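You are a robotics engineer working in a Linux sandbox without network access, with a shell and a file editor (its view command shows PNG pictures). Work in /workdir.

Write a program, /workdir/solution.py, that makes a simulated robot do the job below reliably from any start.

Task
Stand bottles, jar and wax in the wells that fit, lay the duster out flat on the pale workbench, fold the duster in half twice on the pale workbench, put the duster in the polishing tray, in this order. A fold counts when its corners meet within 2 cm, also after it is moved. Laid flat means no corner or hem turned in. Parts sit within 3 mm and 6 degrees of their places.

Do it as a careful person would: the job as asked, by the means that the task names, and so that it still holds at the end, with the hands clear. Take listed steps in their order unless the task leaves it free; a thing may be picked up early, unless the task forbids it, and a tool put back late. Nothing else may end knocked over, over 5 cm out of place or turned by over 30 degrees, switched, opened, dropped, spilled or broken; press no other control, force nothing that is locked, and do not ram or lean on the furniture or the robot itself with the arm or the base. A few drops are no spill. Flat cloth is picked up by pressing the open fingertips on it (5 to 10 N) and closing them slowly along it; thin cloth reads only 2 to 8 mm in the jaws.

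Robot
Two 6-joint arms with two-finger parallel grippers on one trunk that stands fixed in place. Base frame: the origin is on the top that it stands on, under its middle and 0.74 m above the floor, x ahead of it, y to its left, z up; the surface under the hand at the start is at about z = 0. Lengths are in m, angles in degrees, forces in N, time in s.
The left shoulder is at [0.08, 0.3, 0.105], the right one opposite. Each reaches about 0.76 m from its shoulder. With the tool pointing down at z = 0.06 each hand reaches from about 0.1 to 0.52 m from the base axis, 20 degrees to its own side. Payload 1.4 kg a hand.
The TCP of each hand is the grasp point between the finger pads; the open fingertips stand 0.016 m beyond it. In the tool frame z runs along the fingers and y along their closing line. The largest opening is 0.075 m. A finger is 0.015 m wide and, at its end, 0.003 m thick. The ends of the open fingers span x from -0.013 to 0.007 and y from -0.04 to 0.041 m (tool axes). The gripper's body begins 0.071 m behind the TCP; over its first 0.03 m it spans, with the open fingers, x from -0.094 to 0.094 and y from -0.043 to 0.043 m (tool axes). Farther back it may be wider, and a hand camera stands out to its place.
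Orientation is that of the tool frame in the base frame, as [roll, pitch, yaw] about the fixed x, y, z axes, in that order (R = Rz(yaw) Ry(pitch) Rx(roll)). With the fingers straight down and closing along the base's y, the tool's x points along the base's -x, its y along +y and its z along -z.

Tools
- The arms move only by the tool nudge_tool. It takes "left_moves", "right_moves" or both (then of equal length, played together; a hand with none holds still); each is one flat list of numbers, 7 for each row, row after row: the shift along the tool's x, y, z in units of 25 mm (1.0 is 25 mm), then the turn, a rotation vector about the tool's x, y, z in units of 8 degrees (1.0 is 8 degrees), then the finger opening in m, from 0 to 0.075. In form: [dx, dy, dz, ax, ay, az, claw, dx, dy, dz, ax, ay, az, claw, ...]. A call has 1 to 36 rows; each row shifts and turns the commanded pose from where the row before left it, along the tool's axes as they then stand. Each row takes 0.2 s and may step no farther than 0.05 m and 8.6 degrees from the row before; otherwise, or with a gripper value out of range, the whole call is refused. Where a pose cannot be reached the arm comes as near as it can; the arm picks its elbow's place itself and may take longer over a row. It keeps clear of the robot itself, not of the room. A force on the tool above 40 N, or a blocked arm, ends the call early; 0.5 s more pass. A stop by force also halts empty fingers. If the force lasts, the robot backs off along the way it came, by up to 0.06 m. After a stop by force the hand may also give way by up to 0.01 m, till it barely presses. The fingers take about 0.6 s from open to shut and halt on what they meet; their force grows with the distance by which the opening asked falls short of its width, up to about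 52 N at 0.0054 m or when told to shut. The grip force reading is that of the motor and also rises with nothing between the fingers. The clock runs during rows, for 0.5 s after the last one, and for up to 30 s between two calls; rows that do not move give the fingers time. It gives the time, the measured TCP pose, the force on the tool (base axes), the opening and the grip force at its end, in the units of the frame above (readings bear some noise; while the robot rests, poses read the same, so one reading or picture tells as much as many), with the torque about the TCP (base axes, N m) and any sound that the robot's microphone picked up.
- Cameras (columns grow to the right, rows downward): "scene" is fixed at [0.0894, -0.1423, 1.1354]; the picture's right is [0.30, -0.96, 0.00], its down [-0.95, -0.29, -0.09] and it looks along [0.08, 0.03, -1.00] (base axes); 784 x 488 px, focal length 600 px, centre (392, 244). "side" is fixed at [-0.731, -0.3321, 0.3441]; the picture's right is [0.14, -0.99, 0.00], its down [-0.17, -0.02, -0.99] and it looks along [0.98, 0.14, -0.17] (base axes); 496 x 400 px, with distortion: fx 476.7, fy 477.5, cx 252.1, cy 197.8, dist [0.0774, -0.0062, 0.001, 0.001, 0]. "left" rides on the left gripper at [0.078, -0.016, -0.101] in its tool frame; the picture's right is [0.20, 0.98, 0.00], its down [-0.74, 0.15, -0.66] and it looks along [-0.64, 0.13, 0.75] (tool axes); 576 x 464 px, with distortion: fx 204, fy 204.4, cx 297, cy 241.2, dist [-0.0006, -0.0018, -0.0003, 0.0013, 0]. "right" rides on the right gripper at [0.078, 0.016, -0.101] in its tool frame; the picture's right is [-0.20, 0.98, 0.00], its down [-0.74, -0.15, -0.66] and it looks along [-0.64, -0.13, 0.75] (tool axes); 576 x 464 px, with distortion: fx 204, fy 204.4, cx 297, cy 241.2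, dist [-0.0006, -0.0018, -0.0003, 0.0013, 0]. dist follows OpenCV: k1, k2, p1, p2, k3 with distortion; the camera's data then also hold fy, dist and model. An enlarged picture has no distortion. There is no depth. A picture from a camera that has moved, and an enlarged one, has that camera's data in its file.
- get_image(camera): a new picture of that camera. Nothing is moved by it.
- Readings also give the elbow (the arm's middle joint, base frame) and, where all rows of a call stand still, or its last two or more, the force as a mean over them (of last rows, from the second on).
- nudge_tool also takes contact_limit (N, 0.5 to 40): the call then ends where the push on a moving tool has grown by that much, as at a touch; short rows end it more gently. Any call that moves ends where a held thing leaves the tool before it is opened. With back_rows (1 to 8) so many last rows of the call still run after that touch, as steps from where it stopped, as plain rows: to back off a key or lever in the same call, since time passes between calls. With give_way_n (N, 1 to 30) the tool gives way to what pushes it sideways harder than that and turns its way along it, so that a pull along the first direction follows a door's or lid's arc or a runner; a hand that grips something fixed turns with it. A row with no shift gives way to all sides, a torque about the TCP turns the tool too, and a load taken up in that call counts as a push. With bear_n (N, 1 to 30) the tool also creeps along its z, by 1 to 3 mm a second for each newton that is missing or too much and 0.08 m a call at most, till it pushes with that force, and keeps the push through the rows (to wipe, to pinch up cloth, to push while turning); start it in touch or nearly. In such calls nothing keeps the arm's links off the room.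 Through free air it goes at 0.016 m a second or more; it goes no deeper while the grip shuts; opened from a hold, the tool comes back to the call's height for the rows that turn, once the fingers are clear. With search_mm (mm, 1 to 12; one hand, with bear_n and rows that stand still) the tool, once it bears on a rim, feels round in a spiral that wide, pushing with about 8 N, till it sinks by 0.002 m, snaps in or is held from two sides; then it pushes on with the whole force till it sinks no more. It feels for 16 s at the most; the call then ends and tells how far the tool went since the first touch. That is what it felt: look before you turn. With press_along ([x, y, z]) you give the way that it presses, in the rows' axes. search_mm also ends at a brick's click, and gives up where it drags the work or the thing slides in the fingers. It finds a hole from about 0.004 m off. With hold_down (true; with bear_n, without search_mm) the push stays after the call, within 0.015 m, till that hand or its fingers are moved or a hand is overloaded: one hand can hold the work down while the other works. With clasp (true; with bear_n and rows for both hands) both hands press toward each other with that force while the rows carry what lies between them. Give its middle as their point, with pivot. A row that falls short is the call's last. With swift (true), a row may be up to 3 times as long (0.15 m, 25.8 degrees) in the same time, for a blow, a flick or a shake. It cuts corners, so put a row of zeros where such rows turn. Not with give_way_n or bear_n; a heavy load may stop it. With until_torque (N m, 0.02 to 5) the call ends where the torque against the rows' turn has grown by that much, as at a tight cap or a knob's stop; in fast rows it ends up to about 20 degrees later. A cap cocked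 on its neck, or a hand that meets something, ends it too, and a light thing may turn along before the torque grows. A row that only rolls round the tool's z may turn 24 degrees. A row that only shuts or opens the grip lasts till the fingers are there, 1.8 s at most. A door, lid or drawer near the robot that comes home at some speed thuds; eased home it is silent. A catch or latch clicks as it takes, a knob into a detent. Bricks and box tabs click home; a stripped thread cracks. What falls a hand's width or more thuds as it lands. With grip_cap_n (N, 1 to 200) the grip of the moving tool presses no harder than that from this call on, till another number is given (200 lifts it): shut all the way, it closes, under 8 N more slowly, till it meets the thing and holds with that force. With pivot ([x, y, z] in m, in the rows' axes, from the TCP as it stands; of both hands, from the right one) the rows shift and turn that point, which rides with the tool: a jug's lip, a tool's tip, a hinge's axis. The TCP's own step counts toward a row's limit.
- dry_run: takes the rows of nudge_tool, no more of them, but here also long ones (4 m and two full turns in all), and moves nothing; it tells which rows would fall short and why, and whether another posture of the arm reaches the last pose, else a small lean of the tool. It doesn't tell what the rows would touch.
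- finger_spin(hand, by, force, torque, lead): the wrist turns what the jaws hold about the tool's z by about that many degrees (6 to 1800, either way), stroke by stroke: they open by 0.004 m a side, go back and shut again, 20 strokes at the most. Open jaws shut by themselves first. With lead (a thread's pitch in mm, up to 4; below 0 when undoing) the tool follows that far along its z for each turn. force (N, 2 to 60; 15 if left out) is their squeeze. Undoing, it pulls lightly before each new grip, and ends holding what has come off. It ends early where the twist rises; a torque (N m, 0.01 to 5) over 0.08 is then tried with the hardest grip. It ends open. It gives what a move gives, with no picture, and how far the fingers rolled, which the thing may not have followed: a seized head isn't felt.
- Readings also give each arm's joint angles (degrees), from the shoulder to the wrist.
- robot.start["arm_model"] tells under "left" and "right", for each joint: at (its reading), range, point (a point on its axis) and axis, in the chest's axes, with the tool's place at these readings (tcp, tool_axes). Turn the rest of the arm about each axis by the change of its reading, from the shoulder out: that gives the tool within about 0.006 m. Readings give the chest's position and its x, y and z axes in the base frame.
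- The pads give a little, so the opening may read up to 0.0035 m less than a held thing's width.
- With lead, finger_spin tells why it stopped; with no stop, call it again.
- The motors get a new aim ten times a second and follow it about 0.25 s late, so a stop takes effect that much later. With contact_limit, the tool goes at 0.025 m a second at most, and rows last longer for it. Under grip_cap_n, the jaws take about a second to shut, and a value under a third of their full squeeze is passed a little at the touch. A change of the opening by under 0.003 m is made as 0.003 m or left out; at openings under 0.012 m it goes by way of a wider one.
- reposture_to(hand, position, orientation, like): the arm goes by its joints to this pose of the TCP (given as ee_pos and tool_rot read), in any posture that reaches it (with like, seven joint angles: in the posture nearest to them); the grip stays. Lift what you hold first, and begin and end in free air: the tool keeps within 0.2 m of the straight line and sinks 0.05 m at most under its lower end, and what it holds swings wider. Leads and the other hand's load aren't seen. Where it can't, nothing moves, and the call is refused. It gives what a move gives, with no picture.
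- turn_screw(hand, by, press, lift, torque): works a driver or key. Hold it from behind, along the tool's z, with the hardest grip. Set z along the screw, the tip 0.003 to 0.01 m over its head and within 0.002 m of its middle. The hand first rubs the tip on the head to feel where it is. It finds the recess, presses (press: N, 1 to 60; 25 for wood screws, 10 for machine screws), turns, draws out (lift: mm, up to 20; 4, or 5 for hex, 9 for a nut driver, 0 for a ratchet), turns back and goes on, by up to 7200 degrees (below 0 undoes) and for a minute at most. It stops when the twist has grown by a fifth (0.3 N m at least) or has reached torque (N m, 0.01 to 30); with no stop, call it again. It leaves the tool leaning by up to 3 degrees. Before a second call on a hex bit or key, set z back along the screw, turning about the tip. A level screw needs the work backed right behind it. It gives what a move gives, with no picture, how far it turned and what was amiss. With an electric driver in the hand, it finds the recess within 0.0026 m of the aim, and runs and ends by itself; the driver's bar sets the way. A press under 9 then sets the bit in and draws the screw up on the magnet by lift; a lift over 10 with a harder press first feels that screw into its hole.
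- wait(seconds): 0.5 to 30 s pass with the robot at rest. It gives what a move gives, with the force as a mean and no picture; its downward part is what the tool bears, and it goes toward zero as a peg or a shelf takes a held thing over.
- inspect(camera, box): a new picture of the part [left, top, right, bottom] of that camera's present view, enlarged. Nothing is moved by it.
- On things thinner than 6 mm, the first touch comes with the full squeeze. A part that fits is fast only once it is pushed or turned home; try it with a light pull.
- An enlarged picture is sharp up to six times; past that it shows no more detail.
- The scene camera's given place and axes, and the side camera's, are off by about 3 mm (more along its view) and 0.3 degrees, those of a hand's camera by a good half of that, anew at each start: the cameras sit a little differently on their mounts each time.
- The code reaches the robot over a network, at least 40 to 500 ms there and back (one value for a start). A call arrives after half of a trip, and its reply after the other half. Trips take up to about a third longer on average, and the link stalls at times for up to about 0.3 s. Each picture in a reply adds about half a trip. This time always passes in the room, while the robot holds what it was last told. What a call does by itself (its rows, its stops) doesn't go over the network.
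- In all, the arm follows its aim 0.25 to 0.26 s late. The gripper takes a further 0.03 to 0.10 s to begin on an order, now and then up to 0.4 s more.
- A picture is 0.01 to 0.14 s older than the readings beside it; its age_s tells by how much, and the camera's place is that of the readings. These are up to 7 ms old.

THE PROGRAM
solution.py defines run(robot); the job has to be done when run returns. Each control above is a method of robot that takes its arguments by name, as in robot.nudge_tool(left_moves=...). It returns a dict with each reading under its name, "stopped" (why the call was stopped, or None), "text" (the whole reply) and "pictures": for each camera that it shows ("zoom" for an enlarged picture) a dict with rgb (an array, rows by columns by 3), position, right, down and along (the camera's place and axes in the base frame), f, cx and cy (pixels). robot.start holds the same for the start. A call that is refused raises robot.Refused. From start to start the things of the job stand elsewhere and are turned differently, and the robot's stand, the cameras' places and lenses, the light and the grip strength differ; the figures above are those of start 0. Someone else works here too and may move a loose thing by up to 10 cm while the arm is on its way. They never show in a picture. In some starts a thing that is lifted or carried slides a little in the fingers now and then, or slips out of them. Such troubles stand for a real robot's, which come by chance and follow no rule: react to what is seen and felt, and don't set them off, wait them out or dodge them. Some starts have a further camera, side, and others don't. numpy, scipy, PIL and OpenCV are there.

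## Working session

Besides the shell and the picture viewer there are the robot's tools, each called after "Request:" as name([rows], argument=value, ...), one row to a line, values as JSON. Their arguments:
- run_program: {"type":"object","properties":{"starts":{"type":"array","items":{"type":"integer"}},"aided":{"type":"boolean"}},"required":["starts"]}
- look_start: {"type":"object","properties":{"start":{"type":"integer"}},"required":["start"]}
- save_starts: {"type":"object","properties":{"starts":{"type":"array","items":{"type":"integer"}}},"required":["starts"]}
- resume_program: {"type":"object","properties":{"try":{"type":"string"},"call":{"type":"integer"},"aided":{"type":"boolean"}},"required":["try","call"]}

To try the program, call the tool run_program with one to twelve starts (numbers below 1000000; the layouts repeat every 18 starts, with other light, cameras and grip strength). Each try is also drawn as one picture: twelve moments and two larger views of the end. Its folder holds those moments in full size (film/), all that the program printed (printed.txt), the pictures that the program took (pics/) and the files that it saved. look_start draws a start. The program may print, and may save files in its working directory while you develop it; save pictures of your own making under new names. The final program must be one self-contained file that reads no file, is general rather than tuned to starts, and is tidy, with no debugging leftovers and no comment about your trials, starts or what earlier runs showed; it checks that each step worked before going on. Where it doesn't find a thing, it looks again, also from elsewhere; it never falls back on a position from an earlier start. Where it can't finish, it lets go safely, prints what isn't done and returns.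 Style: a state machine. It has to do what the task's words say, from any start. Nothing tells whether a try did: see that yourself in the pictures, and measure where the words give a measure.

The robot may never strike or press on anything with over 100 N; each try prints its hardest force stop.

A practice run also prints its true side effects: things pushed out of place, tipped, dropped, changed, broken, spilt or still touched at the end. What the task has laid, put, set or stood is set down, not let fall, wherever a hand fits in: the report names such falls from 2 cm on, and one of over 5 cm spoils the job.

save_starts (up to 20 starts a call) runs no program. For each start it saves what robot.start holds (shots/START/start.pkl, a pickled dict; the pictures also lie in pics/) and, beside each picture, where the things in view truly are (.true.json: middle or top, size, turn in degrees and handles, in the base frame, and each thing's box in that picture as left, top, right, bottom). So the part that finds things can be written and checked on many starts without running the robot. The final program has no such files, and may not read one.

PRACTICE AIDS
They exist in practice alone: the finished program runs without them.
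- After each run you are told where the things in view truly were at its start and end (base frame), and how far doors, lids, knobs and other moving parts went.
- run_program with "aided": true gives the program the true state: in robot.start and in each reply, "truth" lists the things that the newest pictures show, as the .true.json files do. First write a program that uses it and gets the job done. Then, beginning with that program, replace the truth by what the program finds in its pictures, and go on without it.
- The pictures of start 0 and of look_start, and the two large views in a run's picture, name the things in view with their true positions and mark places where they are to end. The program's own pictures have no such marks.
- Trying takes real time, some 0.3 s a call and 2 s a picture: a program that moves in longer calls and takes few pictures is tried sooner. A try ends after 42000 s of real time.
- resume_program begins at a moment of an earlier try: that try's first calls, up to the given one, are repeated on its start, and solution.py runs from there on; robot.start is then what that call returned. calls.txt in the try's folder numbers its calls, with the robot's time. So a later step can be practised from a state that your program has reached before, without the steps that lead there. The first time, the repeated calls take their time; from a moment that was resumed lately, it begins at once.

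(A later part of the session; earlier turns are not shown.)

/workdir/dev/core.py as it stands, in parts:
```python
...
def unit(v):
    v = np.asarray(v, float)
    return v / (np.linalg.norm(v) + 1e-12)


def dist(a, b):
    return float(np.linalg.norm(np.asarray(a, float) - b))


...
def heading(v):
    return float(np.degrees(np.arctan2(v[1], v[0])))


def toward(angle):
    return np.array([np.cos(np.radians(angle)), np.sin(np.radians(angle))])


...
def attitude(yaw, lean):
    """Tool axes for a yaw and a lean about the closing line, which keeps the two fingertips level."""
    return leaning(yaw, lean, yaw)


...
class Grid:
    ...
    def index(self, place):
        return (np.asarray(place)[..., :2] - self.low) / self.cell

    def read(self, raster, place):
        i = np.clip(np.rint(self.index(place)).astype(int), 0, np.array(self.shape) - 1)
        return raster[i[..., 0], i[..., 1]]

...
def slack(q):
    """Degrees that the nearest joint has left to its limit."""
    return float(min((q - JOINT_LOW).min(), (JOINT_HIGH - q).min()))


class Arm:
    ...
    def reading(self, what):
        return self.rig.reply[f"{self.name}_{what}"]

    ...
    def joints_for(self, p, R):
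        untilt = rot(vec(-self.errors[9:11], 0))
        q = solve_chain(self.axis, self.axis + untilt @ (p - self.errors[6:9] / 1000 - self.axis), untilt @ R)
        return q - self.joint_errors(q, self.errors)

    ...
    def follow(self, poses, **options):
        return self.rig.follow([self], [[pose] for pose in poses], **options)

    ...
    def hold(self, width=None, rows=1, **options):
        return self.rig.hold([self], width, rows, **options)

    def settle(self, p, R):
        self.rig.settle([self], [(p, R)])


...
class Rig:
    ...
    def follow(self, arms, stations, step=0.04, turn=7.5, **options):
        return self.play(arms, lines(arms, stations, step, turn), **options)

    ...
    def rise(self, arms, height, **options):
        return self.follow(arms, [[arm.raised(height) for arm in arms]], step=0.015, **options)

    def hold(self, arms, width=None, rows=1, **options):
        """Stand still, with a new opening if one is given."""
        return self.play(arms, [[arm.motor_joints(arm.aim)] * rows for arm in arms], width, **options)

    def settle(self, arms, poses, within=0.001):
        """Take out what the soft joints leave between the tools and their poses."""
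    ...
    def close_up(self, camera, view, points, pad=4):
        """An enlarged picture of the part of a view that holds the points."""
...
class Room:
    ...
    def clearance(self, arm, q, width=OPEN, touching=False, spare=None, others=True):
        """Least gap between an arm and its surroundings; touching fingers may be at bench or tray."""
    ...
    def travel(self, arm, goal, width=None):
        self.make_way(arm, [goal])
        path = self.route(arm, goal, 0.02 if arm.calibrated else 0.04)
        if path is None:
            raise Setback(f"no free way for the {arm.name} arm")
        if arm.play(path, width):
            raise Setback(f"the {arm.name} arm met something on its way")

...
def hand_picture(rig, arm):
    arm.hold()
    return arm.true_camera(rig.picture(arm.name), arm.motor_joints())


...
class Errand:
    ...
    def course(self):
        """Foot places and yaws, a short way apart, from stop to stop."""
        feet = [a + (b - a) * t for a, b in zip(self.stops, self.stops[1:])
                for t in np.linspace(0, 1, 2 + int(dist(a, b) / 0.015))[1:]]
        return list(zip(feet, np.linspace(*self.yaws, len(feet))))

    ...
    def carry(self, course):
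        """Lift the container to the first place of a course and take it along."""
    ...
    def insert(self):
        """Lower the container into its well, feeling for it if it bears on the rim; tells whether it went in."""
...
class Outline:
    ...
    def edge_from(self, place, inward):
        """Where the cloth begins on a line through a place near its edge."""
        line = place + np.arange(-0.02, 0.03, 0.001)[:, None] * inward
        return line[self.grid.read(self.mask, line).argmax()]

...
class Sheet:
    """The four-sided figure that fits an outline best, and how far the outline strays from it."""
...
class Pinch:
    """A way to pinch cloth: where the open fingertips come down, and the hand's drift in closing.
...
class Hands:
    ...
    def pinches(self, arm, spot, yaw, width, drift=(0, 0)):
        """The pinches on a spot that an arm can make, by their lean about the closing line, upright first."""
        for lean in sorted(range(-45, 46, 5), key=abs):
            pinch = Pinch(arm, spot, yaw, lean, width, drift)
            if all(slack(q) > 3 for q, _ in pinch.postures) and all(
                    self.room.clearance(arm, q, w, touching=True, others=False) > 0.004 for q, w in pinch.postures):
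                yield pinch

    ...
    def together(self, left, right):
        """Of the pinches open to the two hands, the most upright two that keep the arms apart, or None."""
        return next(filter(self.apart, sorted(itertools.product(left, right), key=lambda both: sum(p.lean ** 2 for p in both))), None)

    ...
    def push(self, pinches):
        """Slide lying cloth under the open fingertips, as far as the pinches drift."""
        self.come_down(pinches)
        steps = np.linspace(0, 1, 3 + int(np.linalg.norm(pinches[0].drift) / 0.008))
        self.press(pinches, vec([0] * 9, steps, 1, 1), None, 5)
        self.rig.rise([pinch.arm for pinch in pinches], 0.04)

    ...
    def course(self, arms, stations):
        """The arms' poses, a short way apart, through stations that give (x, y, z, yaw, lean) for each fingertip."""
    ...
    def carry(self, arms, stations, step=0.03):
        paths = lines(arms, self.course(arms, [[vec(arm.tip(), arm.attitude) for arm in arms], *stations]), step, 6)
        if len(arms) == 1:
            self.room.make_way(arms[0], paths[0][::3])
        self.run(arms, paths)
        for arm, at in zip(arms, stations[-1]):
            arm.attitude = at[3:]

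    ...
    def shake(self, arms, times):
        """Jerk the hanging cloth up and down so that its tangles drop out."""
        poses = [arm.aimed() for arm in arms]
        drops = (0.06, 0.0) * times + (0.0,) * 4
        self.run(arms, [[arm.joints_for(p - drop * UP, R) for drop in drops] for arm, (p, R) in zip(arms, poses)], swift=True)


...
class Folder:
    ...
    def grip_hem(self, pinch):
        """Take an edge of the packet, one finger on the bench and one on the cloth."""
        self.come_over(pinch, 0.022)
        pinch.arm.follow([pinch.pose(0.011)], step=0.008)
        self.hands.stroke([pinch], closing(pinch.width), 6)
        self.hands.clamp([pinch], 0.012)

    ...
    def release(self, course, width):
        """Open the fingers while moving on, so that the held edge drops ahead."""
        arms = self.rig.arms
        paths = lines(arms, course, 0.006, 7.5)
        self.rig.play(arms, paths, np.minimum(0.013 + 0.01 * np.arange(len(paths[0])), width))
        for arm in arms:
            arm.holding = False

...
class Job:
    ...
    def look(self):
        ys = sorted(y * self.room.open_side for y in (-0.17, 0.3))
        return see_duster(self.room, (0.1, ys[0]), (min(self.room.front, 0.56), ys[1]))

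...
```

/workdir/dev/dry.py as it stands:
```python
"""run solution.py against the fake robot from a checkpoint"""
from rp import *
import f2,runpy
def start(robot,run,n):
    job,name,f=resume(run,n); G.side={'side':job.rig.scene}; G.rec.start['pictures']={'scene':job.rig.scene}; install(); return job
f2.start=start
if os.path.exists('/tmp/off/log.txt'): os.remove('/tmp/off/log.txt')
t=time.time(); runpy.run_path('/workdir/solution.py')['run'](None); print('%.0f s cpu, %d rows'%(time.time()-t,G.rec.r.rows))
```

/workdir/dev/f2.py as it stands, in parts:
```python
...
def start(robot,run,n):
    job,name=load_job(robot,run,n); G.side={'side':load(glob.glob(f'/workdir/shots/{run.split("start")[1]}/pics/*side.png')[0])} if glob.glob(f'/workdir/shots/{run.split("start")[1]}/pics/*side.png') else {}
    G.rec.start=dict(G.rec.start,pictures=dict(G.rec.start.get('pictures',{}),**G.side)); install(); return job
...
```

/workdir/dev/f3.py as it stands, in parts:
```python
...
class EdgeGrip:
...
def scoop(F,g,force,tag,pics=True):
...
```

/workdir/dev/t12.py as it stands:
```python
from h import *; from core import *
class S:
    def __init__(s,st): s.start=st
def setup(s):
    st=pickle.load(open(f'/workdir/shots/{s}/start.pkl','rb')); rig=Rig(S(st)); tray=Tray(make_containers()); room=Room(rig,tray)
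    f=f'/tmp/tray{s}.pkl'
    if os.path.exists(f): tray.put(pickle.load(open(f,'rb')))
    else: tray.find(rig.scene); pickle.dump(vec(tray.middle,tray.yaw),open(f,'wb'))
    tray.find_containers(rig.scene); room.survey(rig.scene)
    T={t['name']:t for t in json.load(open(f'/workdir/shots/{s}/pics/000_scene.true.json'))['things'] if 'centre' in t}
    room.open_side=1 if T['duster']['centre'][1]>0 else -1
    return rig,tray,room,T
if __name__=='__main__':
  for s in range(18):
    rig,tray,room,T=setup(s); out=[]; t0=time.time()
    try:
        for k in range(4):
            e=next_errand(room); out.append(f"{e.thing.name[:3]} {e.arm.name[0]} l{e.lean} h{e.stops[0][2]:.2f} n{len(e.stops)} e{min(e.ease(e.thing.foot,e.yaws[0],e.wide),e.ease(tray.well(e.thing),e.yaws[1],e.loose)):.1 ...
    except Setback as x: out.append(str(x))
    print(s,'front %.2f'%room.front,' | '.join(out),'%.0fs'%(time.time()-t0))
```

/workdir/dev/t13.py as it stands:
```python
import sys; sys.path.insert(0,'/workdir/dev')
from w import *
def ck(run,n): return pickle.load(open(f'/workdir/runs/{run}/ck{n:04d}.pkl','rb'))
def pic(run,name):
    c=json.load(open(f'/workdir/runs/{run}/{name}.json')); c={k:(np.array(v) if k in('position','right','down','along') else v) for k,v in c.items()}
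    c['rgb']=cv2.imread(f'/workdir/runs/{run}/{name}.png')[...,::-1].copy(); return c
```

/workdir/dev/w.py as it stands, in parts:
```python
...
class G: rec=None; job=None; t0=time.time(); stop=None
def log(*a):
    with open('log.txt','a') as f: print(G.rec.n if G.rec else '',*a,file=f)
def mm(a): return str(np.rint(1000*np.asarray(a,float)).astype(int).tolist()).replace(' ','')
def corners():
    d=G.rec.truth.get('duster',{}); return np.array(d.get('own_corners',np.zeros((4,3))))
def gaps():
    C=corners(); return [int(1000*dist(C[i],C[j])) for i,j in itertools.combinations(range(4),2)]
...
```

```bash
cd /workdir; cat > dev/f7.py <<'E'
from f2 import *
def shot(F,tag,at,size=(0.1,0.12),z=(0,0.3),scene=False):
    rig=F.rig; pts=np.array([vec(at[:2]+np.array([a,b])*size,h) for a in(-1,1) for b in(-1,1) for h in z])
    if 'side' in G.side: rig.close_up('side',G.side['side'],pts)
    if scene or 'side' not in G.side: rig.close_up('scene',rig.scene,pts)
    log(' ',tag,[float(a.reading('width')) for a in rig.arms],[mm(a.tip()) for a in rig.arms],mm(corners()),gaps())
def closed_corner(F,o):
    C=Sheet(o).corners; inner=C[np.argsort(C[:,0])[:2]]; a,b=inner[np.argsort(inner[:,1]*F.side)]
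    along=unit(b-a); inward=toward(heading(along)-90*F.side); width=HEM_DEPTH+0.007
    spot=o.edge_from(a+0.014*along,inward)+(HEM_DEPTH-width/2)*inward
    for lean in range(0,30,3):
        p=Pinch(F.near,spot,heading(-along),lean,width,inward*width/2,0.001)
        if slack(F.near.joints_for(*p.pose(0.022)))>3: break
    log('closed corner',mm(a),mm(spot),lean); F.grip_hem(p); return p
def lift(F,p,stations):
    for k,(x,y,z,lean) in enumerate(stations):
        F.hands.carry([F.near],[[vec(x,y*F.side,z,-90*F.side,lean)]],0.015); F.near.hold(rows=3)
        shot(F,'lift',F.near.tip()+[0,0.04*F.side,0],z=(0,z+0.03),scene=k>1)
def air_grip(F,lean=60,depth=0.018):
    arm,H=F.far,F.hands; C=corners(); two=C[np.argsort(np.linalg.norm(C-F.near.tip(),axis=1)+np.abs(C[:,1]-F.near.tip()[1]))[:2]]
    corner=two.mean(0); up=unit(F.near.tip()-corner); yaw=90*F.side
    R=attitude(yaw,lean); inward=unit(vec(0,F.side,0)-up*up[1]*F.side); goal=corner+0.025*up+depth*inward
    log('air',mm(two),mm(goal))
    def pose(back): return goal-back*R[:,2]-R@FINGERTIP,R
    log('   slack',[int(slack(arm.joints_for(*pose(b)))) for b in(0,0.08)],'clear',[mm(F.room.clearance(arm,arm.joints_for(*pose(b)),OPEN)) for b in(0,0.08)])
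    F.room.travel(arm,arm.joints_for(*pose(0.09)),OPEN); arm.settle(*pose(0.09)); hand_picture(F.rig,arm)
    arm.follow([pose(0)],step=0.015); arm.settle(*pose(0)); hand_picture(F.rig,arm); shot(F,'round',goal,(0.06,0.08),(goal[2]-0.05,goal[2]+0.08))
    ws=vec(np.arange(0.069,0.0125,-0.008),0,0,0); arm.hold(ws,len(ws)); arm.hold(rows=2,grip_cap_n=40); arm.hold(grip_cap_n=200)
    arm.attitude,arm.holding=(yaw,lean),arm.reading('width')>0.001; hand_picture(F.rig,arm); shot(F,'shut',goal,(0.06,0.08),(goal[2]-0.05,goal[2]+0.08))
def two(F,middle,span,tilt,leans):
    d=span/2*vec(0,F.side*toward(tilt)[0],toward(tilt)[1])
    return [vec(middle+d,-90*F.side,leans[0]),vec(middle-d,90*F.side,leans[1])][::F.side]
def hang_fold(F,ell=0.16):
    H,arms=F.hands,F.rig.arms; a,b=F.near.tip(),F.far.tip(); span=dist(a,b); tilt=heading([(a-b)[1]*F.side,(a-b)[2]]); m=(a+b)/2; cy=0.03*F.side
    l0=vec(F.near.attitude[1],F.far.attitude[1]); l1=vec(30,15); goal=vec(0.4,cy,0.4); log('span',mm(span),int(tilt))
    H.carry(arms,[two(F,m+(goal-m)*t,span,tilt*(1-t),l0+(l1-l0)*t) for t in(0.25,0.5,0.75,1)])
    at=lambda x,z: two(F,vec(x,cy,z),span,0,l1)
    H.carry(arms,[at(0.43,0.42)]); shot(F,'hang',goal,z=(0.03,0.45)); H.shake(arms,2); shot(F,'shaken',goal,z=(0.03,0.45))
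    f=F.room.front; H.carry(arms,[at(*s) for s in((f+0.06,0.35),(f+0.07,0.22),(f-0.05,0.17),(0.2,0.165))]); shot(F,'laid',vec(0.32,cy),(0.15,0.12),(0,0.2),True)
    C=corners(); xe=np.sort(C[:,0])[2:].mean(); xf=xe-0.178; log('xe',mm(xe))
    arc=[(xf+ell*r*np.sin(np.radians(f)),ell*r*np.cos(np.radians(f))+0.004) for f,r in((0,0.95),(30,0.92),(55,0.92),(78,0.96),(87,1))]
    H.carry(arms,[at(*s) for s in arc[:2]],0.015); shot(F,'arc',vec(0.32,cy),(0.15,0.12),(0,0.2))
    H.carry(arms,[at(*s) for s in arc[2:]],0.015); shot(F,'down',vec(0.32,cy),(0.15,0.12),(0,0.08),True)
    x=xf+ell; F.release(H.course(arms,[at(x,0.012),at(x+0.015,0.018),at(x+0.045,0.022),at(x+0.06,0.06)]),0.03)
E
cat > solution.py <<'E'
import sys; sys.path.insert(0,'/workdir/dev')
import f2
from f7 import *
def run(robot):
    job=f2.start(robot,'085_start9',330); F=job.folder
    p=closed_corner(F,job.look())
    lift(F,p,[(0.23,-0.12,0.09,20),(0.24,-0.07,0.17,25),(0.25,-0.02,0.24,30),(0.26,0.02,0.29,30)])
    air_grip(F)
    hang_fold(F)
    job.look()
E
cat dev/rp.py; dev/py dev/dry.py; cut -c1-200 /tmp/off/log.txt
```

```text
"""offline replay of one state from a checkpoint, with a fake robot"""
from t13 import *
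from smoke import Fake
def resume(run,n,pics=None):
    job,name,n,tr=ck(run,n); st=dict(job.rig.reply); st['pictures']={'scene':job.rig.scene}
    f=Fake(st); fs=sorted(x for x in glob.glob(f'/workdir/runs/{run}/v*scenez.png') if int(x.split('/v')[-1][:4])>n)
    if fs: f.pic=load(fs[0])
    G.rec=job.rig.robot=QuietRec(f,n,save=False); G.rec.truth=tr; G.job=job
    for a in job.rig.arms: f.pose[a.name]=a.aim
    os.makedirs('/tmp/off',exist_ok=True); os.chdir('/tmp/off')
    return job,name,f
333 see [[374,205,1],[373,-152,1],[374,-155,4],[374,199,6]] 0.51 top 0.006 share 0.50 [353,176,356,176] stray 5 whole 1 [357, 360, 7, 4, 351, 354]
333 closed corner [203,-152] [213,-138] 3
341   grip_hem [0.0019, np.float64(0.02)] ['[231,-138,23]', '[279,-218,524]'] [[374,205,1],[373,-152,1],[374,-155,4],[374,199,6]] [357, 360, 7, 4, 351, 354]
344   lift [0.0019, 0.02] ['[230,-120,90]', '[279,-218,524]'] [[374,205,1],[373,-152,1],[374,-155,4],[374,199,6]] [357, 360, 7, 4, 351, 354]
347   lift [0.0019, 0.02] ['[240,-70,170]', '[279,-218,524]'] [[374,205,1],[373,-152,1],[374,-155,4],[374,199,6]] [357, 360, 7, 4, 351, 354]
351   lift [0.0019, 0.02] ['[250,-20,240]', '[279,-218,524]'] [[374,205,1],[373,-152,1],[374,-155,4],[374,199,6]] [357, 360, 7, 4, 351, 354]
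355   lift [0.0019, 0.02] ['[260,20,290]', '[279,-218,524]'] [[374,205,1],[373,-152,1],[374,-155,4],[374,199,6]] [357, 360, 7, 4, 351, 354]
355 air [[373,-152,1],[374,-155,4]] [369,-126,15]
355    slack [22, 10] clear ['-21', '-9']Traceback (most recent call last):
  File "/workdir/dev/dry.py", line 8, in <module>
    t=time.time(); runpy.run_path('/workdir/solution.py')['run'](None); print('%.0f s cpu, %d rows'%(time.time()-t,G.rec.r.rows))
                   ~~~~~~~~~~~~~~~~~~~~~~~~~~~~~~~~~~~~~~~~~~~~~^^^^^^
  File "/workdir/solution.py", line 8, in run
    air_grip(F)
    ~~~~~~~~^^^
  File "/workdir/dev/f7.py", line 26, in air_grip
    F.room.travel(arm,arm.joints_for(*pose(0.09)),OPEN); arm.settle(*pose(0.09)); hand_picture(F.rig,arm)
                                                                                  ~~~~~~~~~~~~^^^^^^^^^^^
  File "/workdir/dev/core.py", line 918, in hand_picture
    return arm.true_camera(rig.picture(arm.name), arm.motor_joints())
                           ~~~~~~~~~~~^^^^^^^^^^
  File "/workdir/dev/core.py", line 428, in picture
    return self.robot.get_image(camera=camera)["pictures"][camera]
           ~~~~~~~~~~~~~~~~~~~~^^^^^^^^^^^^^^^
  File "/workdir/dev/w.py", line 18, in call
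    rep=getattr(s.r,name)(**k); s.n+=1; s.note(rep); s.last=rep
  File "/workdir/dev/smoke.py", line 20, in get_image
    def get_image(s,camera,**k): return {'pictures':{camera:s.start['pictures'][camera] if camera!='scene' else s.pic},'truth':s.pic.get('truth')}
                                                            ~~~~~~~~~~~~~~~~~~~^^^^^^^^
KeyError: 'right'
```

```bash
cd /workdir; sed -i "s/s.start\['pictures'\]\[camera\] if camera!='scene' else s.pic/s.start['pictures'].get(camera,s.pic) if camera!='scene' else s.pic/" dev/smoke.py
python3 - <<'E'
s=open('dev/f7.py').read()
s=s.replace("    corner=two.mean(0); up","    if os.getcwd()=='/tmp/off': two=np.array([F.near.tip()+[0.01,-0.02,-0.16]]*2)\n    corner=two.mean(0); up")
open('dev/f7.py','w').write(s)
E
dev/py dev/dry.py; cut -c1-120 /tmp/off/log.txt | tail -14
```

```text
2 s cpu, 382 rows
355 air [[270,0,130],[270,0,130]] [269,21,153]
355    slack [41, 32] clear ['3', '43']
362   round [0.0019, 0.075] ['[260,20,290]', '[269,21,153]'] [[374,205,1],[373,-152,1],[374,-155,4],[374,199,6]] [357, 3
368   shut [0.0019, 0.0019] ['[260,20,290]', '[269,21,153]'] [[374,205,1],[373,-152,1],[374,-155,4],[374,199,6]] [357, 3
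368 span 138 90
371   hang [0.0019, 0.0019] ['[430,99,420]', '[430,-39,420]'] [[374,205,1],[373,-152,1],[374,-155,4],[374,199,6]] [357, 
373   shaken [0.0019, 0.0019] ['[430,99,420]', '[430,-39,420]'] [[374,205,1],[373,-152,1],[374,-155,4],[374,199,6]] [357
376   laid [0.0019, 0.0019] ['[200,99,165]', '[200,-39,165]'] [[374,205,1],[373,-152,1],[374,-155,4],[374,199,6]] [357, 
376 xe 374
378   arc [0.0019, 0.0019] ['[270,99,131]', '[270,-39,131]'] [[374,205,1],[373,-152,1],[374,-155,4],[374,199,6]] [357, 3
381   down [0.0019, 0.0019] ['[356,99,12]', '[356,-39,12]'] [[374,205,1],[373,-152,1],[374,-155,4],[374,199,6]] [357, 36
382   laid [0.0019, 0.0019] ['[356,99,12]', '[356,-39,12]'] [[374,205,1],[373,-152,1],[374,-155,4],[374,199,6]] [357, 36
384   released [np.float64(0.03), np.float64(0.03)] ['[416,99,60]', '[416,-39,60]'] [[374,205,1],[373,-152,1],[374,-155,
387 see [[374,205,1],[373,-152,1],[374,-155,4],[374,199,6]] 0.51 top 0.006 share 0.50 [353,176,356,176] stray 5 whole 1 
```

```bash
cd /workdir; sed -i 's/(0.25,-0.02,0.24,30),(0.26,0.02,0.29,30)/(0.25,-0.02,0.24,35),(0.26,0.02,0.29,45)/; s/air_grip(F)/air_grip(F,72)/' solution.py; dev/py dev/dry.py; grep slack /tmp/off/log.txt
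```

```text
2 s cpu, 378 rows
355    slack [32, 20] clear ['24', '42']
```

Request:
resume_program(try="085_start9", call=330, aided=true)

```text
start 9: the program crashed; ended at 662 s after 16 calls; force stops 0; side effects: none; picture: runs/103_start9/film.png
truly, at the start (base frame, m): polishing tray middle [0.243, -0.012, 0.014], turned 29.0 degrees; shellac bottle middle [0.284, 0.028, 0.054], turned 29.0 degrees; oil bottle middle [0.244, -0.119, 0.046], turned 29.0 degrees; pumice jar middle [0.323, -0.065, 0.034], turned 29.0 degrees; wax stick middle [0.201, -0.029, 0.044], turned 29.0 degrees; duster middle [0.294, 0.571, 0.017], its own corners [[0.241, 0.458, 0.001], [0.215, 0.587, 0.001], [0.411, 0.645, 0.001], [0.406, 0.59, 0.001]], 27% lying open; pale workbench top [0.16, 0.345, 0.0], turned -90.0 degrees; polishing tray top [0.26, -0.043, 0.006], turned 29.0 degrees
truly, at the end (base frame, m): polishing tray middle [0.279, -0.295, 0.014], turned 90.0 degrees; shellac bottle middle [0.162, -0.38, 0.054], turned 61.0 degrees; oil bottle middle [0.162, -0.325, 0.046], turned 78.0 degrees; pumice jar middle [0.162, -0.265, 0.034], turned 86.0 degrees; wax stick middle [0.162, -0.206, 0.044], turned 99.0 degrees; duster middle [0.278, 0.021, 0.001], its own corners [[0.376, 0.194, 0.001], [0.346, -0.162, 0.001], [0.346, -0.165, 0.004], [0.376, 0.188, 0.005]], 52% lying open; pale workbench top [0.16, 0.345, 0.0], turned -90.0 degrees; polishing tray top [0.315, -0.295, 0.006], turned 90.0 degrees
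Traceback (most recent call last):
  File "solution.py", line 6, in run
    p=closed_corner(F,job.look())
  File "/workdir/dev/f7.py", line 14, in closed_corner
    log('closed corner',mm(a),mm(spot),lean); F.grip_hem(p); return p
                                              ~~~~~~~~~~^^^
  File "/workdir/dev/w.py", line 33, in g
    r=f(*a,**k)
  File "/workdir/dev/core.py", line 1990, in grip_hem
    self.hands.clamp([pinch], 0.012)
    ~~~~~~~~~~~~~~~~^^^^^^^^^^^^^^^^
  File "/workdir/dev/core.py", line 1585, in clamp
    raise Setback("a pinch took no cloth")
core.Setback: a pinch took no cloth
```

```bash
cd /workdir; cut -c1-200 runs/103_start9/log.txt; cat dev/f3.py | head -40; ls runs/103_start9/film | head -20; cut -c1-150 runs/103_start9/calls.txt | tail -16
```

```text
333 see [[374,205,1],[373,-152,1],[374,-155,4],[374,199,6]] 0.51 top 0.006 share 0.50 [176,356,176,355] stray 4 whole 1 [357, 360, 7, 4, 351, 354]
333 closed corner [203,-152] [213,-138] 3
from f2 import *
def epose(place,inward,yaw,depth,w,h,z):
    """inner fingertip depth inside the edge at height z; outer fingertip h higher, w away"""
    a=np.degrees(np.arcsin(np.clip(h/max(w,0.013),-.6,.6)))
    R=rot(np.cross(vec(inward,0),UP)*-a)@upright(yaw); out=R@upright(yaw).T@vec(-inward,0)
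    return vec(place+depth*inward,z)+out*w/2-R@FINGERTIP,R
def zoom(F,arm,tag):
    c=G.rec.r.inspect(camera=arm.name,box=[215,135,385,265]); G.rec.n+=1; im=c['pictures']['zoom']['rgb'][...,::-1].copy(); im=cv2.resize(im,(340,260),interpolation=cv2.INTER_AREA)
    cv2.putText(im,tag+' %.1f'%(1000*arm.reading('width')),(3,14),0,0.45,(255,255,255),1); cv2.imwrite(f'z{G.rec.n:04d}.png',im)
def edge_grip(F,arm,place,inward,depth,profile,force,tag,pics=True,travel=True):
    """profile: [(w,h)] knots; rows 3 mm apart"""
    yaw=min((heading(inward)+s for s in(90,-90)),key=lambda y:abs(wrap(y-arm.bearing(place)))); w0,h0=profile[0]
    P=lambda w,h,z:epose(place,inward,yaw,depth,w,h,z)
    if arm.tip()[2]>0.1: F.room.travel(arm,arm.joints_for(*P(w0,h0,0.05)),w0)
    arm.follow([P(w0,h0,0.024)],step=0.02,width=w0); arm.settle(*P(w0,h0,0.024)); arm.follow([P(w0,h0,0.01)],step=0.008)
    down=(P(w0,h0,0)[1].T@-UP).tolist()
    def press(rows):
        p,R=arm.aimed(); z=p[2]-P(*press.last,0)[0][2]; press.last=rows[-1]
        for _ in range(3):
            if not F.rig.play([arm],[[arm.joints_for(*P(w,h,z)) for w,h in rows]],[w for w,h in rows],bear_n=force,press_along=down): break
            rows=rows[abs(np.array(rows)[:,0]-arm.reading('width')).argmin():]
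    press.last=profile[0]; ws=np.arange(w0,0.0129,-0.0031); hs=np.interp(-ws,[-k[0] for k in profile],[k[1] for k in profile])
    press([profile[0]]*9+[r for r in zip(ws,hs) for _ in range(2)])
    if pics: zoom(F,arm,tag)
    press([(0,hs[-1])]*4); arm.hold(rows=2,grip_cap_n=40)
    arm.follow([P(0,0,0.035)],step=0.01,grip_cap_n=200); zoom(F,arm,tag); log(tag,mm(place),arm.reading('width'))
    return P
def drop(arm,P,w):
    arm.follow([P(0,0,0.008)],step=0.01); arm.hold(w,2); arm.follow([P(0,0,0.035)],step=0.015)
class EdgeGrip:
    def __init__(s,arm,place,inward,depth,profile,lean=0):
        s.arm,s.place,s.inward,s.depth,s.profile=arm,place,inward,depth,profile
        s.yaw=min((heading(inward)+k for k in(90,-90)),key=lambda y:abs(wrap(y-arm.bearing(place)))); s.width=profile[0][0]; s.end=place+depth*inward; s.lean=lean
    def pose(s,w,z,h=None):
        if h is None: h=np.interp(-w,[-k[0] for k in s.profile],[k[1] for k in s.profile])
        a=np.degrees(np.arcsin(h/max(w,0.013))); T=rot(np.cross(vec(s.inward,0),UP)*-a)
        R=T@upright(s.yaw)@rot_y(s.lean)
        return vec(s.end,z+max(0,-h-0.003))+T@vec(-s.inward,0)*w/2-R@FINGERTIP,R
def scoop(F,g,force,tag,pics=True):
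    arm,w0=g.arm,g.width
00_628s.png
01_628s.png
02_628s.png
03_662s.png
04_662s.png
05_662s.png
06_662s.png
07_662s.png
08_662s.png
09_662s.png
10_662s.png
11_662s.png
331 633.3 s nudge_tool
332 636.2 s nudge_tool
333 636.3 s inspect
334 639.5 s nudge_tool
335 643.5 s nudge_tool
336 644.8 s nudge_tool
337 645.7 s nudge_tool
338 646.5 s nudge_tool
339 647.6 s nudge_tool
340 648.6 s nudge_tool
341 653.5 s nudge_tool
342 654.5 s nudge_tool
343 655.4 s nudge_tool
344 656.4 s nudge_tool
345 660.3 s nudge_tool
346 661.5 s nudge_tool
```

View /workdir/runs/103_start9/film.png

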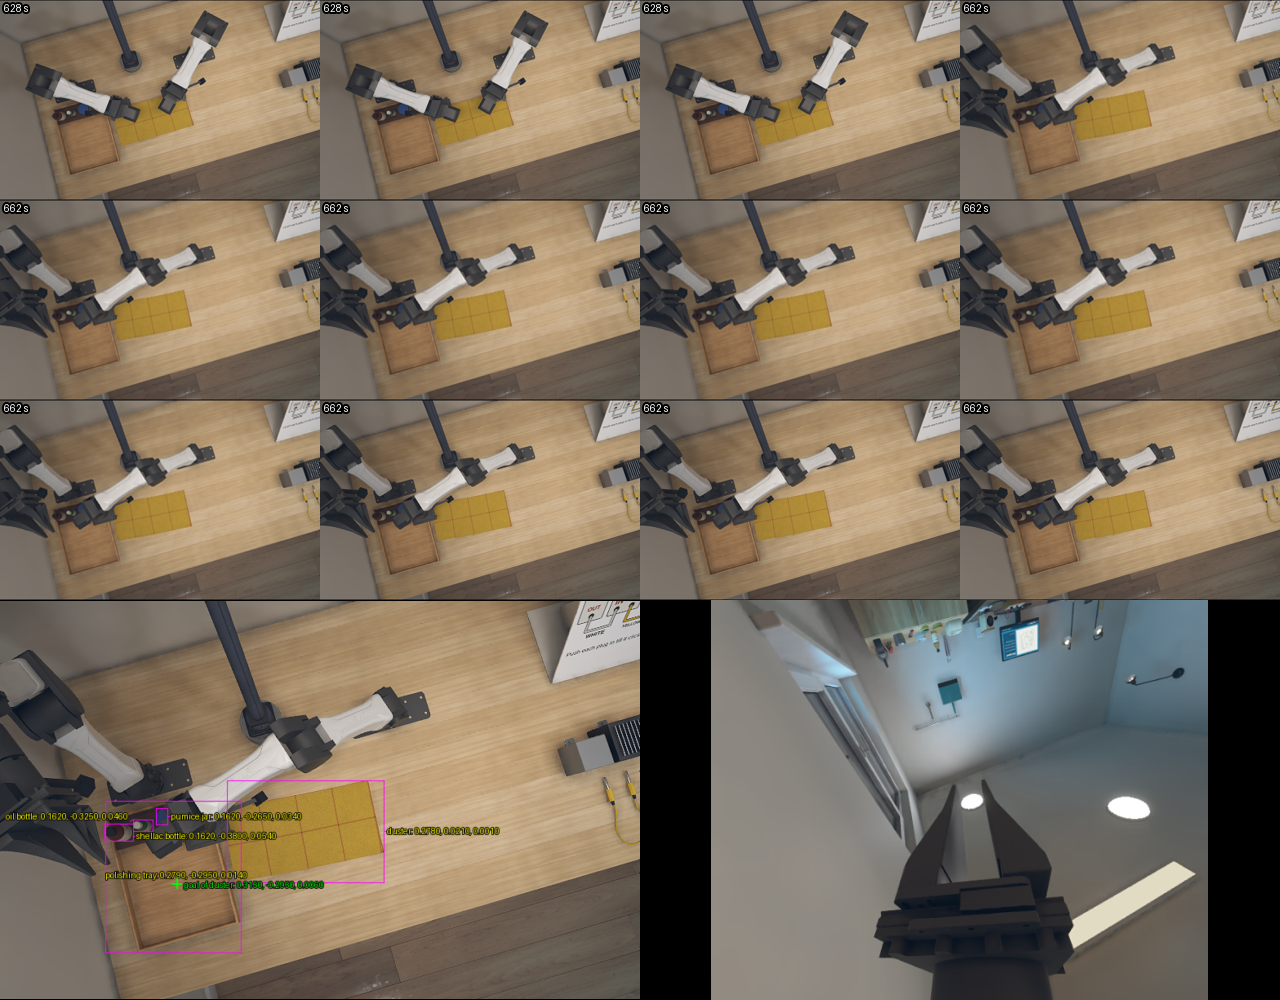

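```bash
cd /workdir; sed -n 40,70p dev/f3.py
```

```text
    arm,w0=g.arm,g.width
    if arm.tip()[2]>0.1 or dist(arm.tip()[:2],g.end)>0.06:
        other=F.rig.other(arm); p,R=g.pose(w0,0); at=(p+R@FINGERTIP)[:2]; nb=[Wish(other,other.tip(),other.aimed()[1],give=FIXED)] if other.holding else []
        way=[c[0] for c in grant(F.room,[[Wish(arm,vec(at+[0,arm.side*y],z),R,w0,FREE),*nb] for y,z in([(0,0.05),(0.03,0.07),(0.08,0.09)] if nb else [(0,0.065)])])][::-1]
        F.room.travel(arm,arm.joints_for(*way[0]),w0); arm.follow(way[1:]+[g.pose(w0,0.02)],step=0.015)
    else: arm.follow([g.pose(w0,0.02)],step=0.02,width=w0)
    arm.settle(*g.pose(w0,0.02)); arm.follow([g.pose(w0,0.009)],step=0.008)
    down=(g.pose(w0,0)[1].T@-UP).tolist(); last=[w0]
    def press(ws):
        z=arm.aimed()[0][2]-g.pose(last[0],0)[0][2]; last[0]=ws[-1]
        r=F.rig.play([arm],[[arm.joints_for(*g.pose(w,z)) for w in ws]],ws,bear_n=force,press_along=down)
        if r: log('   stopped',r)
    ws=np.arange(w0,0.0129,-0.0031)
    press([w0]*9+list(np.repeat(ws,2)))
    if pics: zoom(F,arm,tag)
    press([0]*4); arm.hold(rows=2,grip_cap_n=40)
    arm.follow([g.pose(0,0.022,0)],step=0.01,grip_cap_n=200); zoom(F,arm,tag); log(tag,mm(g.place),arm.reading('width'),mm(corners())); arm.holding=True; arm.attitude=(g.yaw,0)
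def side_by_side(F,grips,stations,give=(3,4,14)):
    x=[g.end[0] for g in grips]; mid=np.mean(x); span=dist(grips[0].end,grips[1].end)+0.003
    return grant(F.room,[[Wish(g.arm,vec(mid+np.sign(g.end[0]-mid)*span/2,F.side*y,z),upright(90*np.sign(g.yaw)),w,give) for g in grips] for y,z,w in stations])
def fold2(F,o,prof_m,prof_c,depth_m=0.032,depth_c=0.03,bias=0.0,pk=peek):
    closed,loose=Sheet(o).ends(vec(1,0)); v=unit(loose-closed); off=vec(0,bias*F.side); arms=F.rig.arms
    M=o.edge_from(o.on_check_line(loose-0.01*v,-v)+off,-v); C=o.edge_from(o.on_check_line(closed+0.01*v,v)+off,v); log('M,C',mm(M),mm(C),'mid',mm(loose),mm(closed))
    gm,gc=EdgeGrip(F.near,M,-v,depth_m,prof_m),EdgeGrip(F.far,C,v,depth_c,prof_c); grips=[gm,gc][::F.side]
    y=(M[1]+C[1])/2*F.side; L=0.178
    lift=[(y,z,0) for z in(0.04,0.08,0.13,0.19)]
    out=[(0.1,0.19,0),(0.18,0.19,0),(0.265,0.188,0)]
    lay=[(0.26,0.172,0),(0.17,0.14,0),(0.11,0.095,0),(0.06,0.045,0),(0.025,0.012,0)]
    leave=[(0.025,0.012,0.025),(0.025,0.02,0.025),(0.025,0.035,0.025),(0.025,0.07,0.025)]
    course=side_by_side(F,grips,lift+out+lay+leave,(3,4,14))
    scoop(F,gm,8,'M'); step_aside(F,gm,gc); scoop(F,gc,8,'C'); x=(M[0]+C[0])/2
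```

```bash
cd /workdir; python3 - <<'E'
s=open('dev/f7.py').read()
a=s.index("def closed_corner"); b=s.index("def lift")
s=s[:a]+'''import f3
def shove(F,o,way):
    m=Sheet(o).middle
    F.hands.push(F.hands.together(*(F.hands.pinches(arm,m+[0,arm.side*0.1],0,0.05,way) for arm in F.rig.arms)))
def closed_corner(F,job):
    for k in range(3):
        o=job.look(); C=Sheet(o).corners; inner=C[np.argsort(C[:,0])[:2]]; a,b=inner[np.argsort(inner[:,1]*F.side)]
        along=unit(b-a); inward=toward(heading(along)-90*F.side)
        g=f3.EdgeGrip(F.near,o.edge_from(a+0.016*along,inward),inward,0.032+0.004*k,[(0.041+0.004*k,-0.002),(0.028,-0.002),(0.013,0.001)])
        f3.scoop(F,g,8,'M1',False)
        if F.near.reading('width')>0.001: return g
        F.near.holding=False; F.rig.rise([F.near],0.04)
'''+s[b:]
open('dev/f7.py','w').write(s)
E
cat > solution.py <<'E'
import sys; sys.path.insert(0,'/workdir/dev')
import f2
from f7 import *
def run(robot):
    job=f2.start(robot,'085_start9',330); F=job.folder
    shove(F,job.look(),vec(0.0,0.08))
    p=closed_corner(F,job)
    lift(F,p,[(0.24,-0.05,0.09,10),(0.25,-0.02,0.17,25),(0.26,0.02,0.24,35),(0.26,0.05,0.29,45)])
    air_grip(F,72)
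    hang_fold(F)
    job.look()
E
dev/py dev/dry.py; cut -c1-120 /tmp/off/log.txt | head -12
```

```text
333 see [[374,205,1],[373,-152,1],[374,-155,4],[374,199,6]] 0.51 top 0.006 share 0.50 [353,176,356,176] stray 5 whole 1 Traceback (most recent call last):
  File "/workdir/dev/dry.py", line 8, in <module>
    t=time.time(); runpy.run_path('/workdir/solution.py')['run'](None); print('%.0f s cpu, %d rows'%(time.time()-t,G.rec.r.rows))
                   ~~~~~~~~~~~~~~~~~~~~~~~~~~~~~~~~~~~~~~~~~~~~~^^^^^^
  File "/workdir/solution.py", line 6, in run
    shove(F,job.look(),vec(0.0,0.08))
    ~~~~~^^^^^^^^^^^^^^^^^^^^^^^^^^^^
  File "/workdir/dev/f7.py", line 10, in shove
    F.hands.push(F.hands.together(*(F.hands.pinches(arm,m+[0,arm.side*0.1],0,0.05,way) for arm in F.rig.arms)))
    ~~~~~~~~~~~~^^^^^^^^^^^^^^^^^^^^^^^^^^^^^^^^^^^^^^^^^^^^^^^^^^^^^^^^^^^^^^^^^^^^^^^^^^^^^^^^^^^^^^^^^^^^^^^
  File "/workdir/dev/w.py", line 32, in g
    if before: before(*a,**k)
               ~~~~~~^^^^^^^^
  File "/workdir/dev/w.py", line 73, in <lambda>
    wrap_fn(Hands,'push',before=lambda H,P:log('push',[(mm(p.spot),mm(p.drift[:2]),p.yaw,p.lean) for p in P]))
                                                                                                          ^
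TypeError: 'NoneType' object is not iterable
```

Request:
resume_program(try="085_start9", call=330, aided=true)

```text
start 9: the program crashed; ended at 636 s after 3 calls; force stops 0; side effects: none; picture: runs/104_start9/film.png
truly, at the start (base frame, m): polishing tray middle [0.243, -0.012, 0.014], turned 29.0 degrees; shellac bottle middle [0.284, 0.028, 0.054], turned 29.0 degrees; oil bottle middle [0.244, -0.119, 0.046], turned 29.0 degrees; pumice jar middle [0.323, -0.065, 0.034], turned 29.0 degrees; wax stick middle [0.201, -0.029, 0.044], turned 29.0 degrees; duster middle [0.294, 0.571, 0.017], its own corners [[0.241, 0.458, 0.001], [0.215, 0.587, 0.001], [0.411, 0.645, 0.001], [0.406, 0.59, 0.001]], 27% lying open; pale workbench top [0.16, 0.345, 0.0], turned -90.0 degrees; polishing tray top [0.26, -0.043, 0.006], turned 29.0 degrees
truly, at the end (base frame, m): polishing tray middle [0.279, -0.295, 0.014], turned 90.0 degrees; shellac bottle middle [0.162, -0.38, 0.054], turned 61.0 degrees; oil bottle middle [0.162, -0.325, 0.046], turned 78.0 degrees; pumice jar middle [0.162, -0.265, 0.034], turned 86.0 degrees; wax stick middle [0.162, -0.205, 0.044], turned 97.0 degrees; duster middle [0.29, 0.025, 0.001], its own corners [[0.374, 0.205, 0.001], [0.373, -0.152, 0.001], [0.374, -0.155, 0.004], [0.374, 0.199, 0.006]], 51% lying open; pale workbench top [0.16, 0.345, 0.0], turned -90.0 degrees; polishing tray top [0.315, -0.295, 0.006], turned 90.0 degrees
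Traceback (most recent call last):
  File "solution.py", line 6, in run
    shove(F,job.look(),vec(0.0,0.08))
    ~~~~~^^^^^^^^^^^^^^^^^^^^^^^^^^^^
  File "/workdir/dev/f7.py", line 10, in shove
    F.hands.push(F.hands.together(*(F.hands.pinches(arm,m+[0,arm.side*0.1],0,0.05,way) for arm in F.rig.arms)))
    ~~~~~~~~~~~~^^^^^^^^^^^^^^^^^^^^^^^^^^^^^^^^^^^^^^^^^^^^^^^^^^^^^^^^^^^^^^^^^^^^^^^^^^^^^^^^^^^^^^^^^^^^^^^
  File "/workdir/dev/w.py", line 32, in g
    if before: before(*a,**k)
               ~~~~~~^^^^^^^^
  File "/workdir/dev/w.py", line 73, in <lambda>
    wrap_fn(Hands,'push',before=lambda H,P:log('push',[(mm(p.spot),mm(p.drift[:2]),p.yaw,p.lean) for p in P]))
                                                                                                          ^
TypeError: 'NoneType' object is not iterable
```

```bash
cd /workdir; python3 - <<'E'
s=open('dev/f7.py').read()
s=s.replace("F.hands.push(F.hands.together(*(F.hands.pinches(arm,m+[0,arm.side*0.1],0,0.05,way) for arm in F.rig.arms)))","F.hands.push([next(F.hands.pinches(F.near,m+[0,F.side*0.1],-90*F.side,OPEN,way))])")
open('dev/f7.py','w').write(s)
E
dev/py dev/dry.py; cut -c1-120 /tmp/off/log.txt | head -12
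```

```text
333 see [[374,205,1],[373,-152,1],[374,-155,4],[374,199,6]] 0.51 top 0.006 share 0.50 [353,176,356,176] stray 5 whole 1 
333 push [('[291,125]', '[0,80]', -90, 0)]
340 see [[374,205,1],[373,-152,1],[374,-155,4],[374,199,6]] 0.51 top 0.006 share 0.50 [353,176,356,176] stray 5 whole 1 Traceback (most recent call last):
  File "/workdir/dev/dry.py", line 8, in <module>
    t=time.time(); runpy.run_path('/workdir/solution.py')['run'](None); print('%.0f s cpu, %d rows'%(time.time()-t,G.rec.r.rows))
                   ~~~~~~~~~~~~~~~~~~~~~~~~~~~~~~~~~~~~~~~~~~~~~^^^^^^
  File "/workdir/solution.py", line 7, in run
    p=closed_corner(F,job)
  File "/workdir/dev/f7.py", line 16, in closed_corner
    f3.scoop(F,g,8,'M1',False)
    ~~~~~~~~^^^^^^^^^^^^^^^^^^
  File "/workdir/dev/f3.py", line 53, in scoop
    press([w0]*9+list(np.repeat(ws,2)))
    ~~~~~^^^^^^^^^^^^^^^^^^^^^^^^^^^^^^
  File "/workdir/dev/f3.py", line 50, in press
    r=F.rig.play([arm],[[arm.joints_for(*g.pose(w,z)) for w in ws]],ws,bear_n=force,press_along=down)
  File "/workdir/dev/core.py", line 391, in play
    raise Setback("a pose on the way is out of reach")
core.Setback: a pose on the way is out of reach
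```

```bash
cd /workdir; python3 - <<'E'
s=open('dev/f7.py').read()
s=s.replace("o.edge_from(a+0.016*along,inward),inward","o.edge_from(a+0.016*along,inward)+[0,0.08*DRY],inward").replace("import f3\n","import f3\nDRY='dry' in sys.argv[0]\n")
open('dev/f7.py','w').write(s)
E
dev/py dev/dry.py; cut -c1-120 /tmp/off/log.txt | head -12
```

```text
333 see [[374,205,1],[373,-152,1],[374,-155,4],[374,199,6]] 0.51 top 0.006 share 0.50 [353,176,356,176] stray 5 whole 1 
333 push [('[291,125]', '[0,80]', -90, 0)]
340 see [[374,205,1],[373,-152,1],[374,-155,4],[374,199,6]] 0.51 top 0.006 share 0.50 [353,176,356,176] stray 5 whole 1 Traceback (most recent call last):
  File "/workdir/dev/dry.py", line 8, in <module>
    t=time.time(); runpy.run_path('/workdir/solution.py')['run'](None); print('%.0f s cpu, %d rows'%(time.time()-t,G.rec.r.rows))
                   ~~~~~~~~~~~~~~~~~~~~~~~~~~~~~~~~~~~~~~~~~~~~~^^^^^^
  File "/workdir/solution.py", line 7, in run
    p=closed_corner(F,job)
  File "/workdir/dev/f7.py", line 17, in closed_corner
    f3.scoop(F,g,8,'M1',False)
    ~~~~~~~~^^^^^^^^^^^^^^^^^^
  File "/workdir/dev/f3.py", line 53, in scoop
    press([w0]*9+list(np.repeat(ws,2)))
    ~~~~~^^^^^^^^^^^^^^^^^^^^^^^^^^^^^^
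  File "/workdir/dev/f3.py", line 50, in press
    r=F.rig.play([arm],[[arm.joints_for(*g.pose(w,z)) for w in ws]],ws,bear_n=force,press_along=down)
  File "/workdir/dev/core.py", line 391, in play
    raise Setback("a pose on the way is out of reach")
core.Setback: a pose on the way is out of reach
```

```bash
cd /workdir; sed -i "s/^DRY=.*/DRY='smoke' in sys.modules/" dev/f7.py; dev/py dev/dry.py; cut -c1-120 /tmp/off/log.txt | head -12
```

```text
2 s cpu, 447 rows
333 see [[374,205,1],[373,-152,1],[374,-155,4],[374,199,6]] 0.51 top 0.006 share 0.50 [353,176,356,176] stray 5 whole 1 
333 push [('[291,125]', '[0,80]', -90, 0)]
340 see [[374,205,1],[373,-152,1],[374,-155,4],[374,199,6]] 0.51 top 0.006 share 0.50 [353,176,356,176] stray 5 whole 1 
349 M1 [201,-56] 0.0019 [[374,205,1],[373,-152,1],[374,-155,4],[374,199,6]]
352   lift [0.0019, 0.02] ['[240,-50,90]', '[279,-218,524]'] [[374,205,1],[373,-152,1],[374,-155,4],[374,199,6]] [357, 3
355   lift [0.0019, 0.02] ['[250,-20,170]', '[279,-218,524]'] [[374,205,1],[373,-152,1],[374,-155,4],[374,199,6]] [357, 
359   lift [0.0019, 0.02] ['[260,20,240]', '[279,-218,524]'] [[374,205,1],[373,-152,1],[374,-155,4],[374,199,6]] [357, 3
363   lift [0.0019, 0.02] ['[260,50,290]', '[279,-218,524]'] [[374,205,1],[373,-152,1],[374,-155,4],[374,199,6]] [357, 3
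363 air [[270,30,130],[270,30,130]] [269,51,153]
363    slack [35, 26] clear ['24', '38']
370   round [0.0019, 0.075] ['[260,50,290]', '[269,51,153]'] [[374,205,1],[373,-152,1],[374,-155,4],[374,199,6]] [357, 3
376   shut [0.0019, 0.0019] ['[260,50,290]', '[269,51,153]'] [[374,205,1],[373,-152,1],[374,-155,4],[374,199,6]] [357, 3
```

Request:
resume_program(try="085_start9", call=330, aided=true)

```text
start 9: the program crashed; ended at 708 s after 51 calls; force stops 0; side effects: pk cloth is still touched; picture: runs/105_start9/film.png
truly, at the start (base frame, m): polishing tray middle [0.243, -0.012, 0.014], turned 29.0 degrees; shellac bottle middle [0.284, 0.028, 0.054], turned 29.0 degrees; oil bottle middle [0.244, -0.119, 0.046], turned 29.0 degrees; pumice jar middle [0.323, -0.065, 0.034], turned 29.0 degrees; wax stick middle [0.201, -0.029, 0.044], turned 29.0 degrees; duster middle [0.294, 0.571, 0.017], its own corners [[0.241, 0.458, 0.001], [0.215, 0.587, 0.001], [0.411, 0.645, 0.001], [0.406, 0.59, 0.001]], 27% lying open; pale workbench top [0.16, 0.345, 0.0], turned -90.0 degrees; polishing tray top [0.26, -0.043, 0.006], turned 29.0 degrees
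truly, at the end (base frame, m): polishing tray middle [0.279, -0.295, 0.014], turned 90.0 degrees; shellac bottle middle [0.162, -0.38, 0.054], turned 61.0 degrees; oil bottle middle [0.162, -0.325, 0.046], turned 78.0 degrees; pumice jar middle [0.162, -0.265, 0.034], turned 86.0 degrees; wax stick middle [0.162, -0.205, 0.044], turned 97.0 degrees; duster middle [0.398, 0.091, 0.216], its own corners [[0.426, 0.097, 0.024], [0.347, 0.133, 0.256], [0.359, 0.102, 0.3], [0.449, 0.081, 0.035]], 10% lying open; pale workbench top [0.16, 0.345, 0.0], turned -90.0 degrees; polishing tray top [0.315, -0.295, 0.006], turned 90.0 degrees
Traceback (most recent call last):
  File "solution.py", line 10, in run
    hang_fold(F)
    ~~~~~~~~~^^^
  File "/workdir/dev/f7.py", line 42, in hang_fold
    H.carry(arms,[two(F,m+(goal-m)*t,span,tilt*(1-t),l0+(l1-l0)*t) for t in(0.25,0.5,0.75,1)])
    ~~~~~~~^^^^^^^^^^^^^^^^^^^^^^^^^^^^^^^^^^^^^^^^^^^^^^^^^^^^^^^^^^^^^^^^^^^^^^^^^^^^^^^^^^^
  File "/workdir/dev/core.py", line 1658, in carry
    self.run(arms, paths)
    ~~~~~~~~^^^^^^^^^^^^^
  File "/workdir/dev/core.py", line 1667, in run
    raise Setback(stopped or "the duster slipped out of the fingers")
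core.Setback: the duster slipped out of the fingers
```

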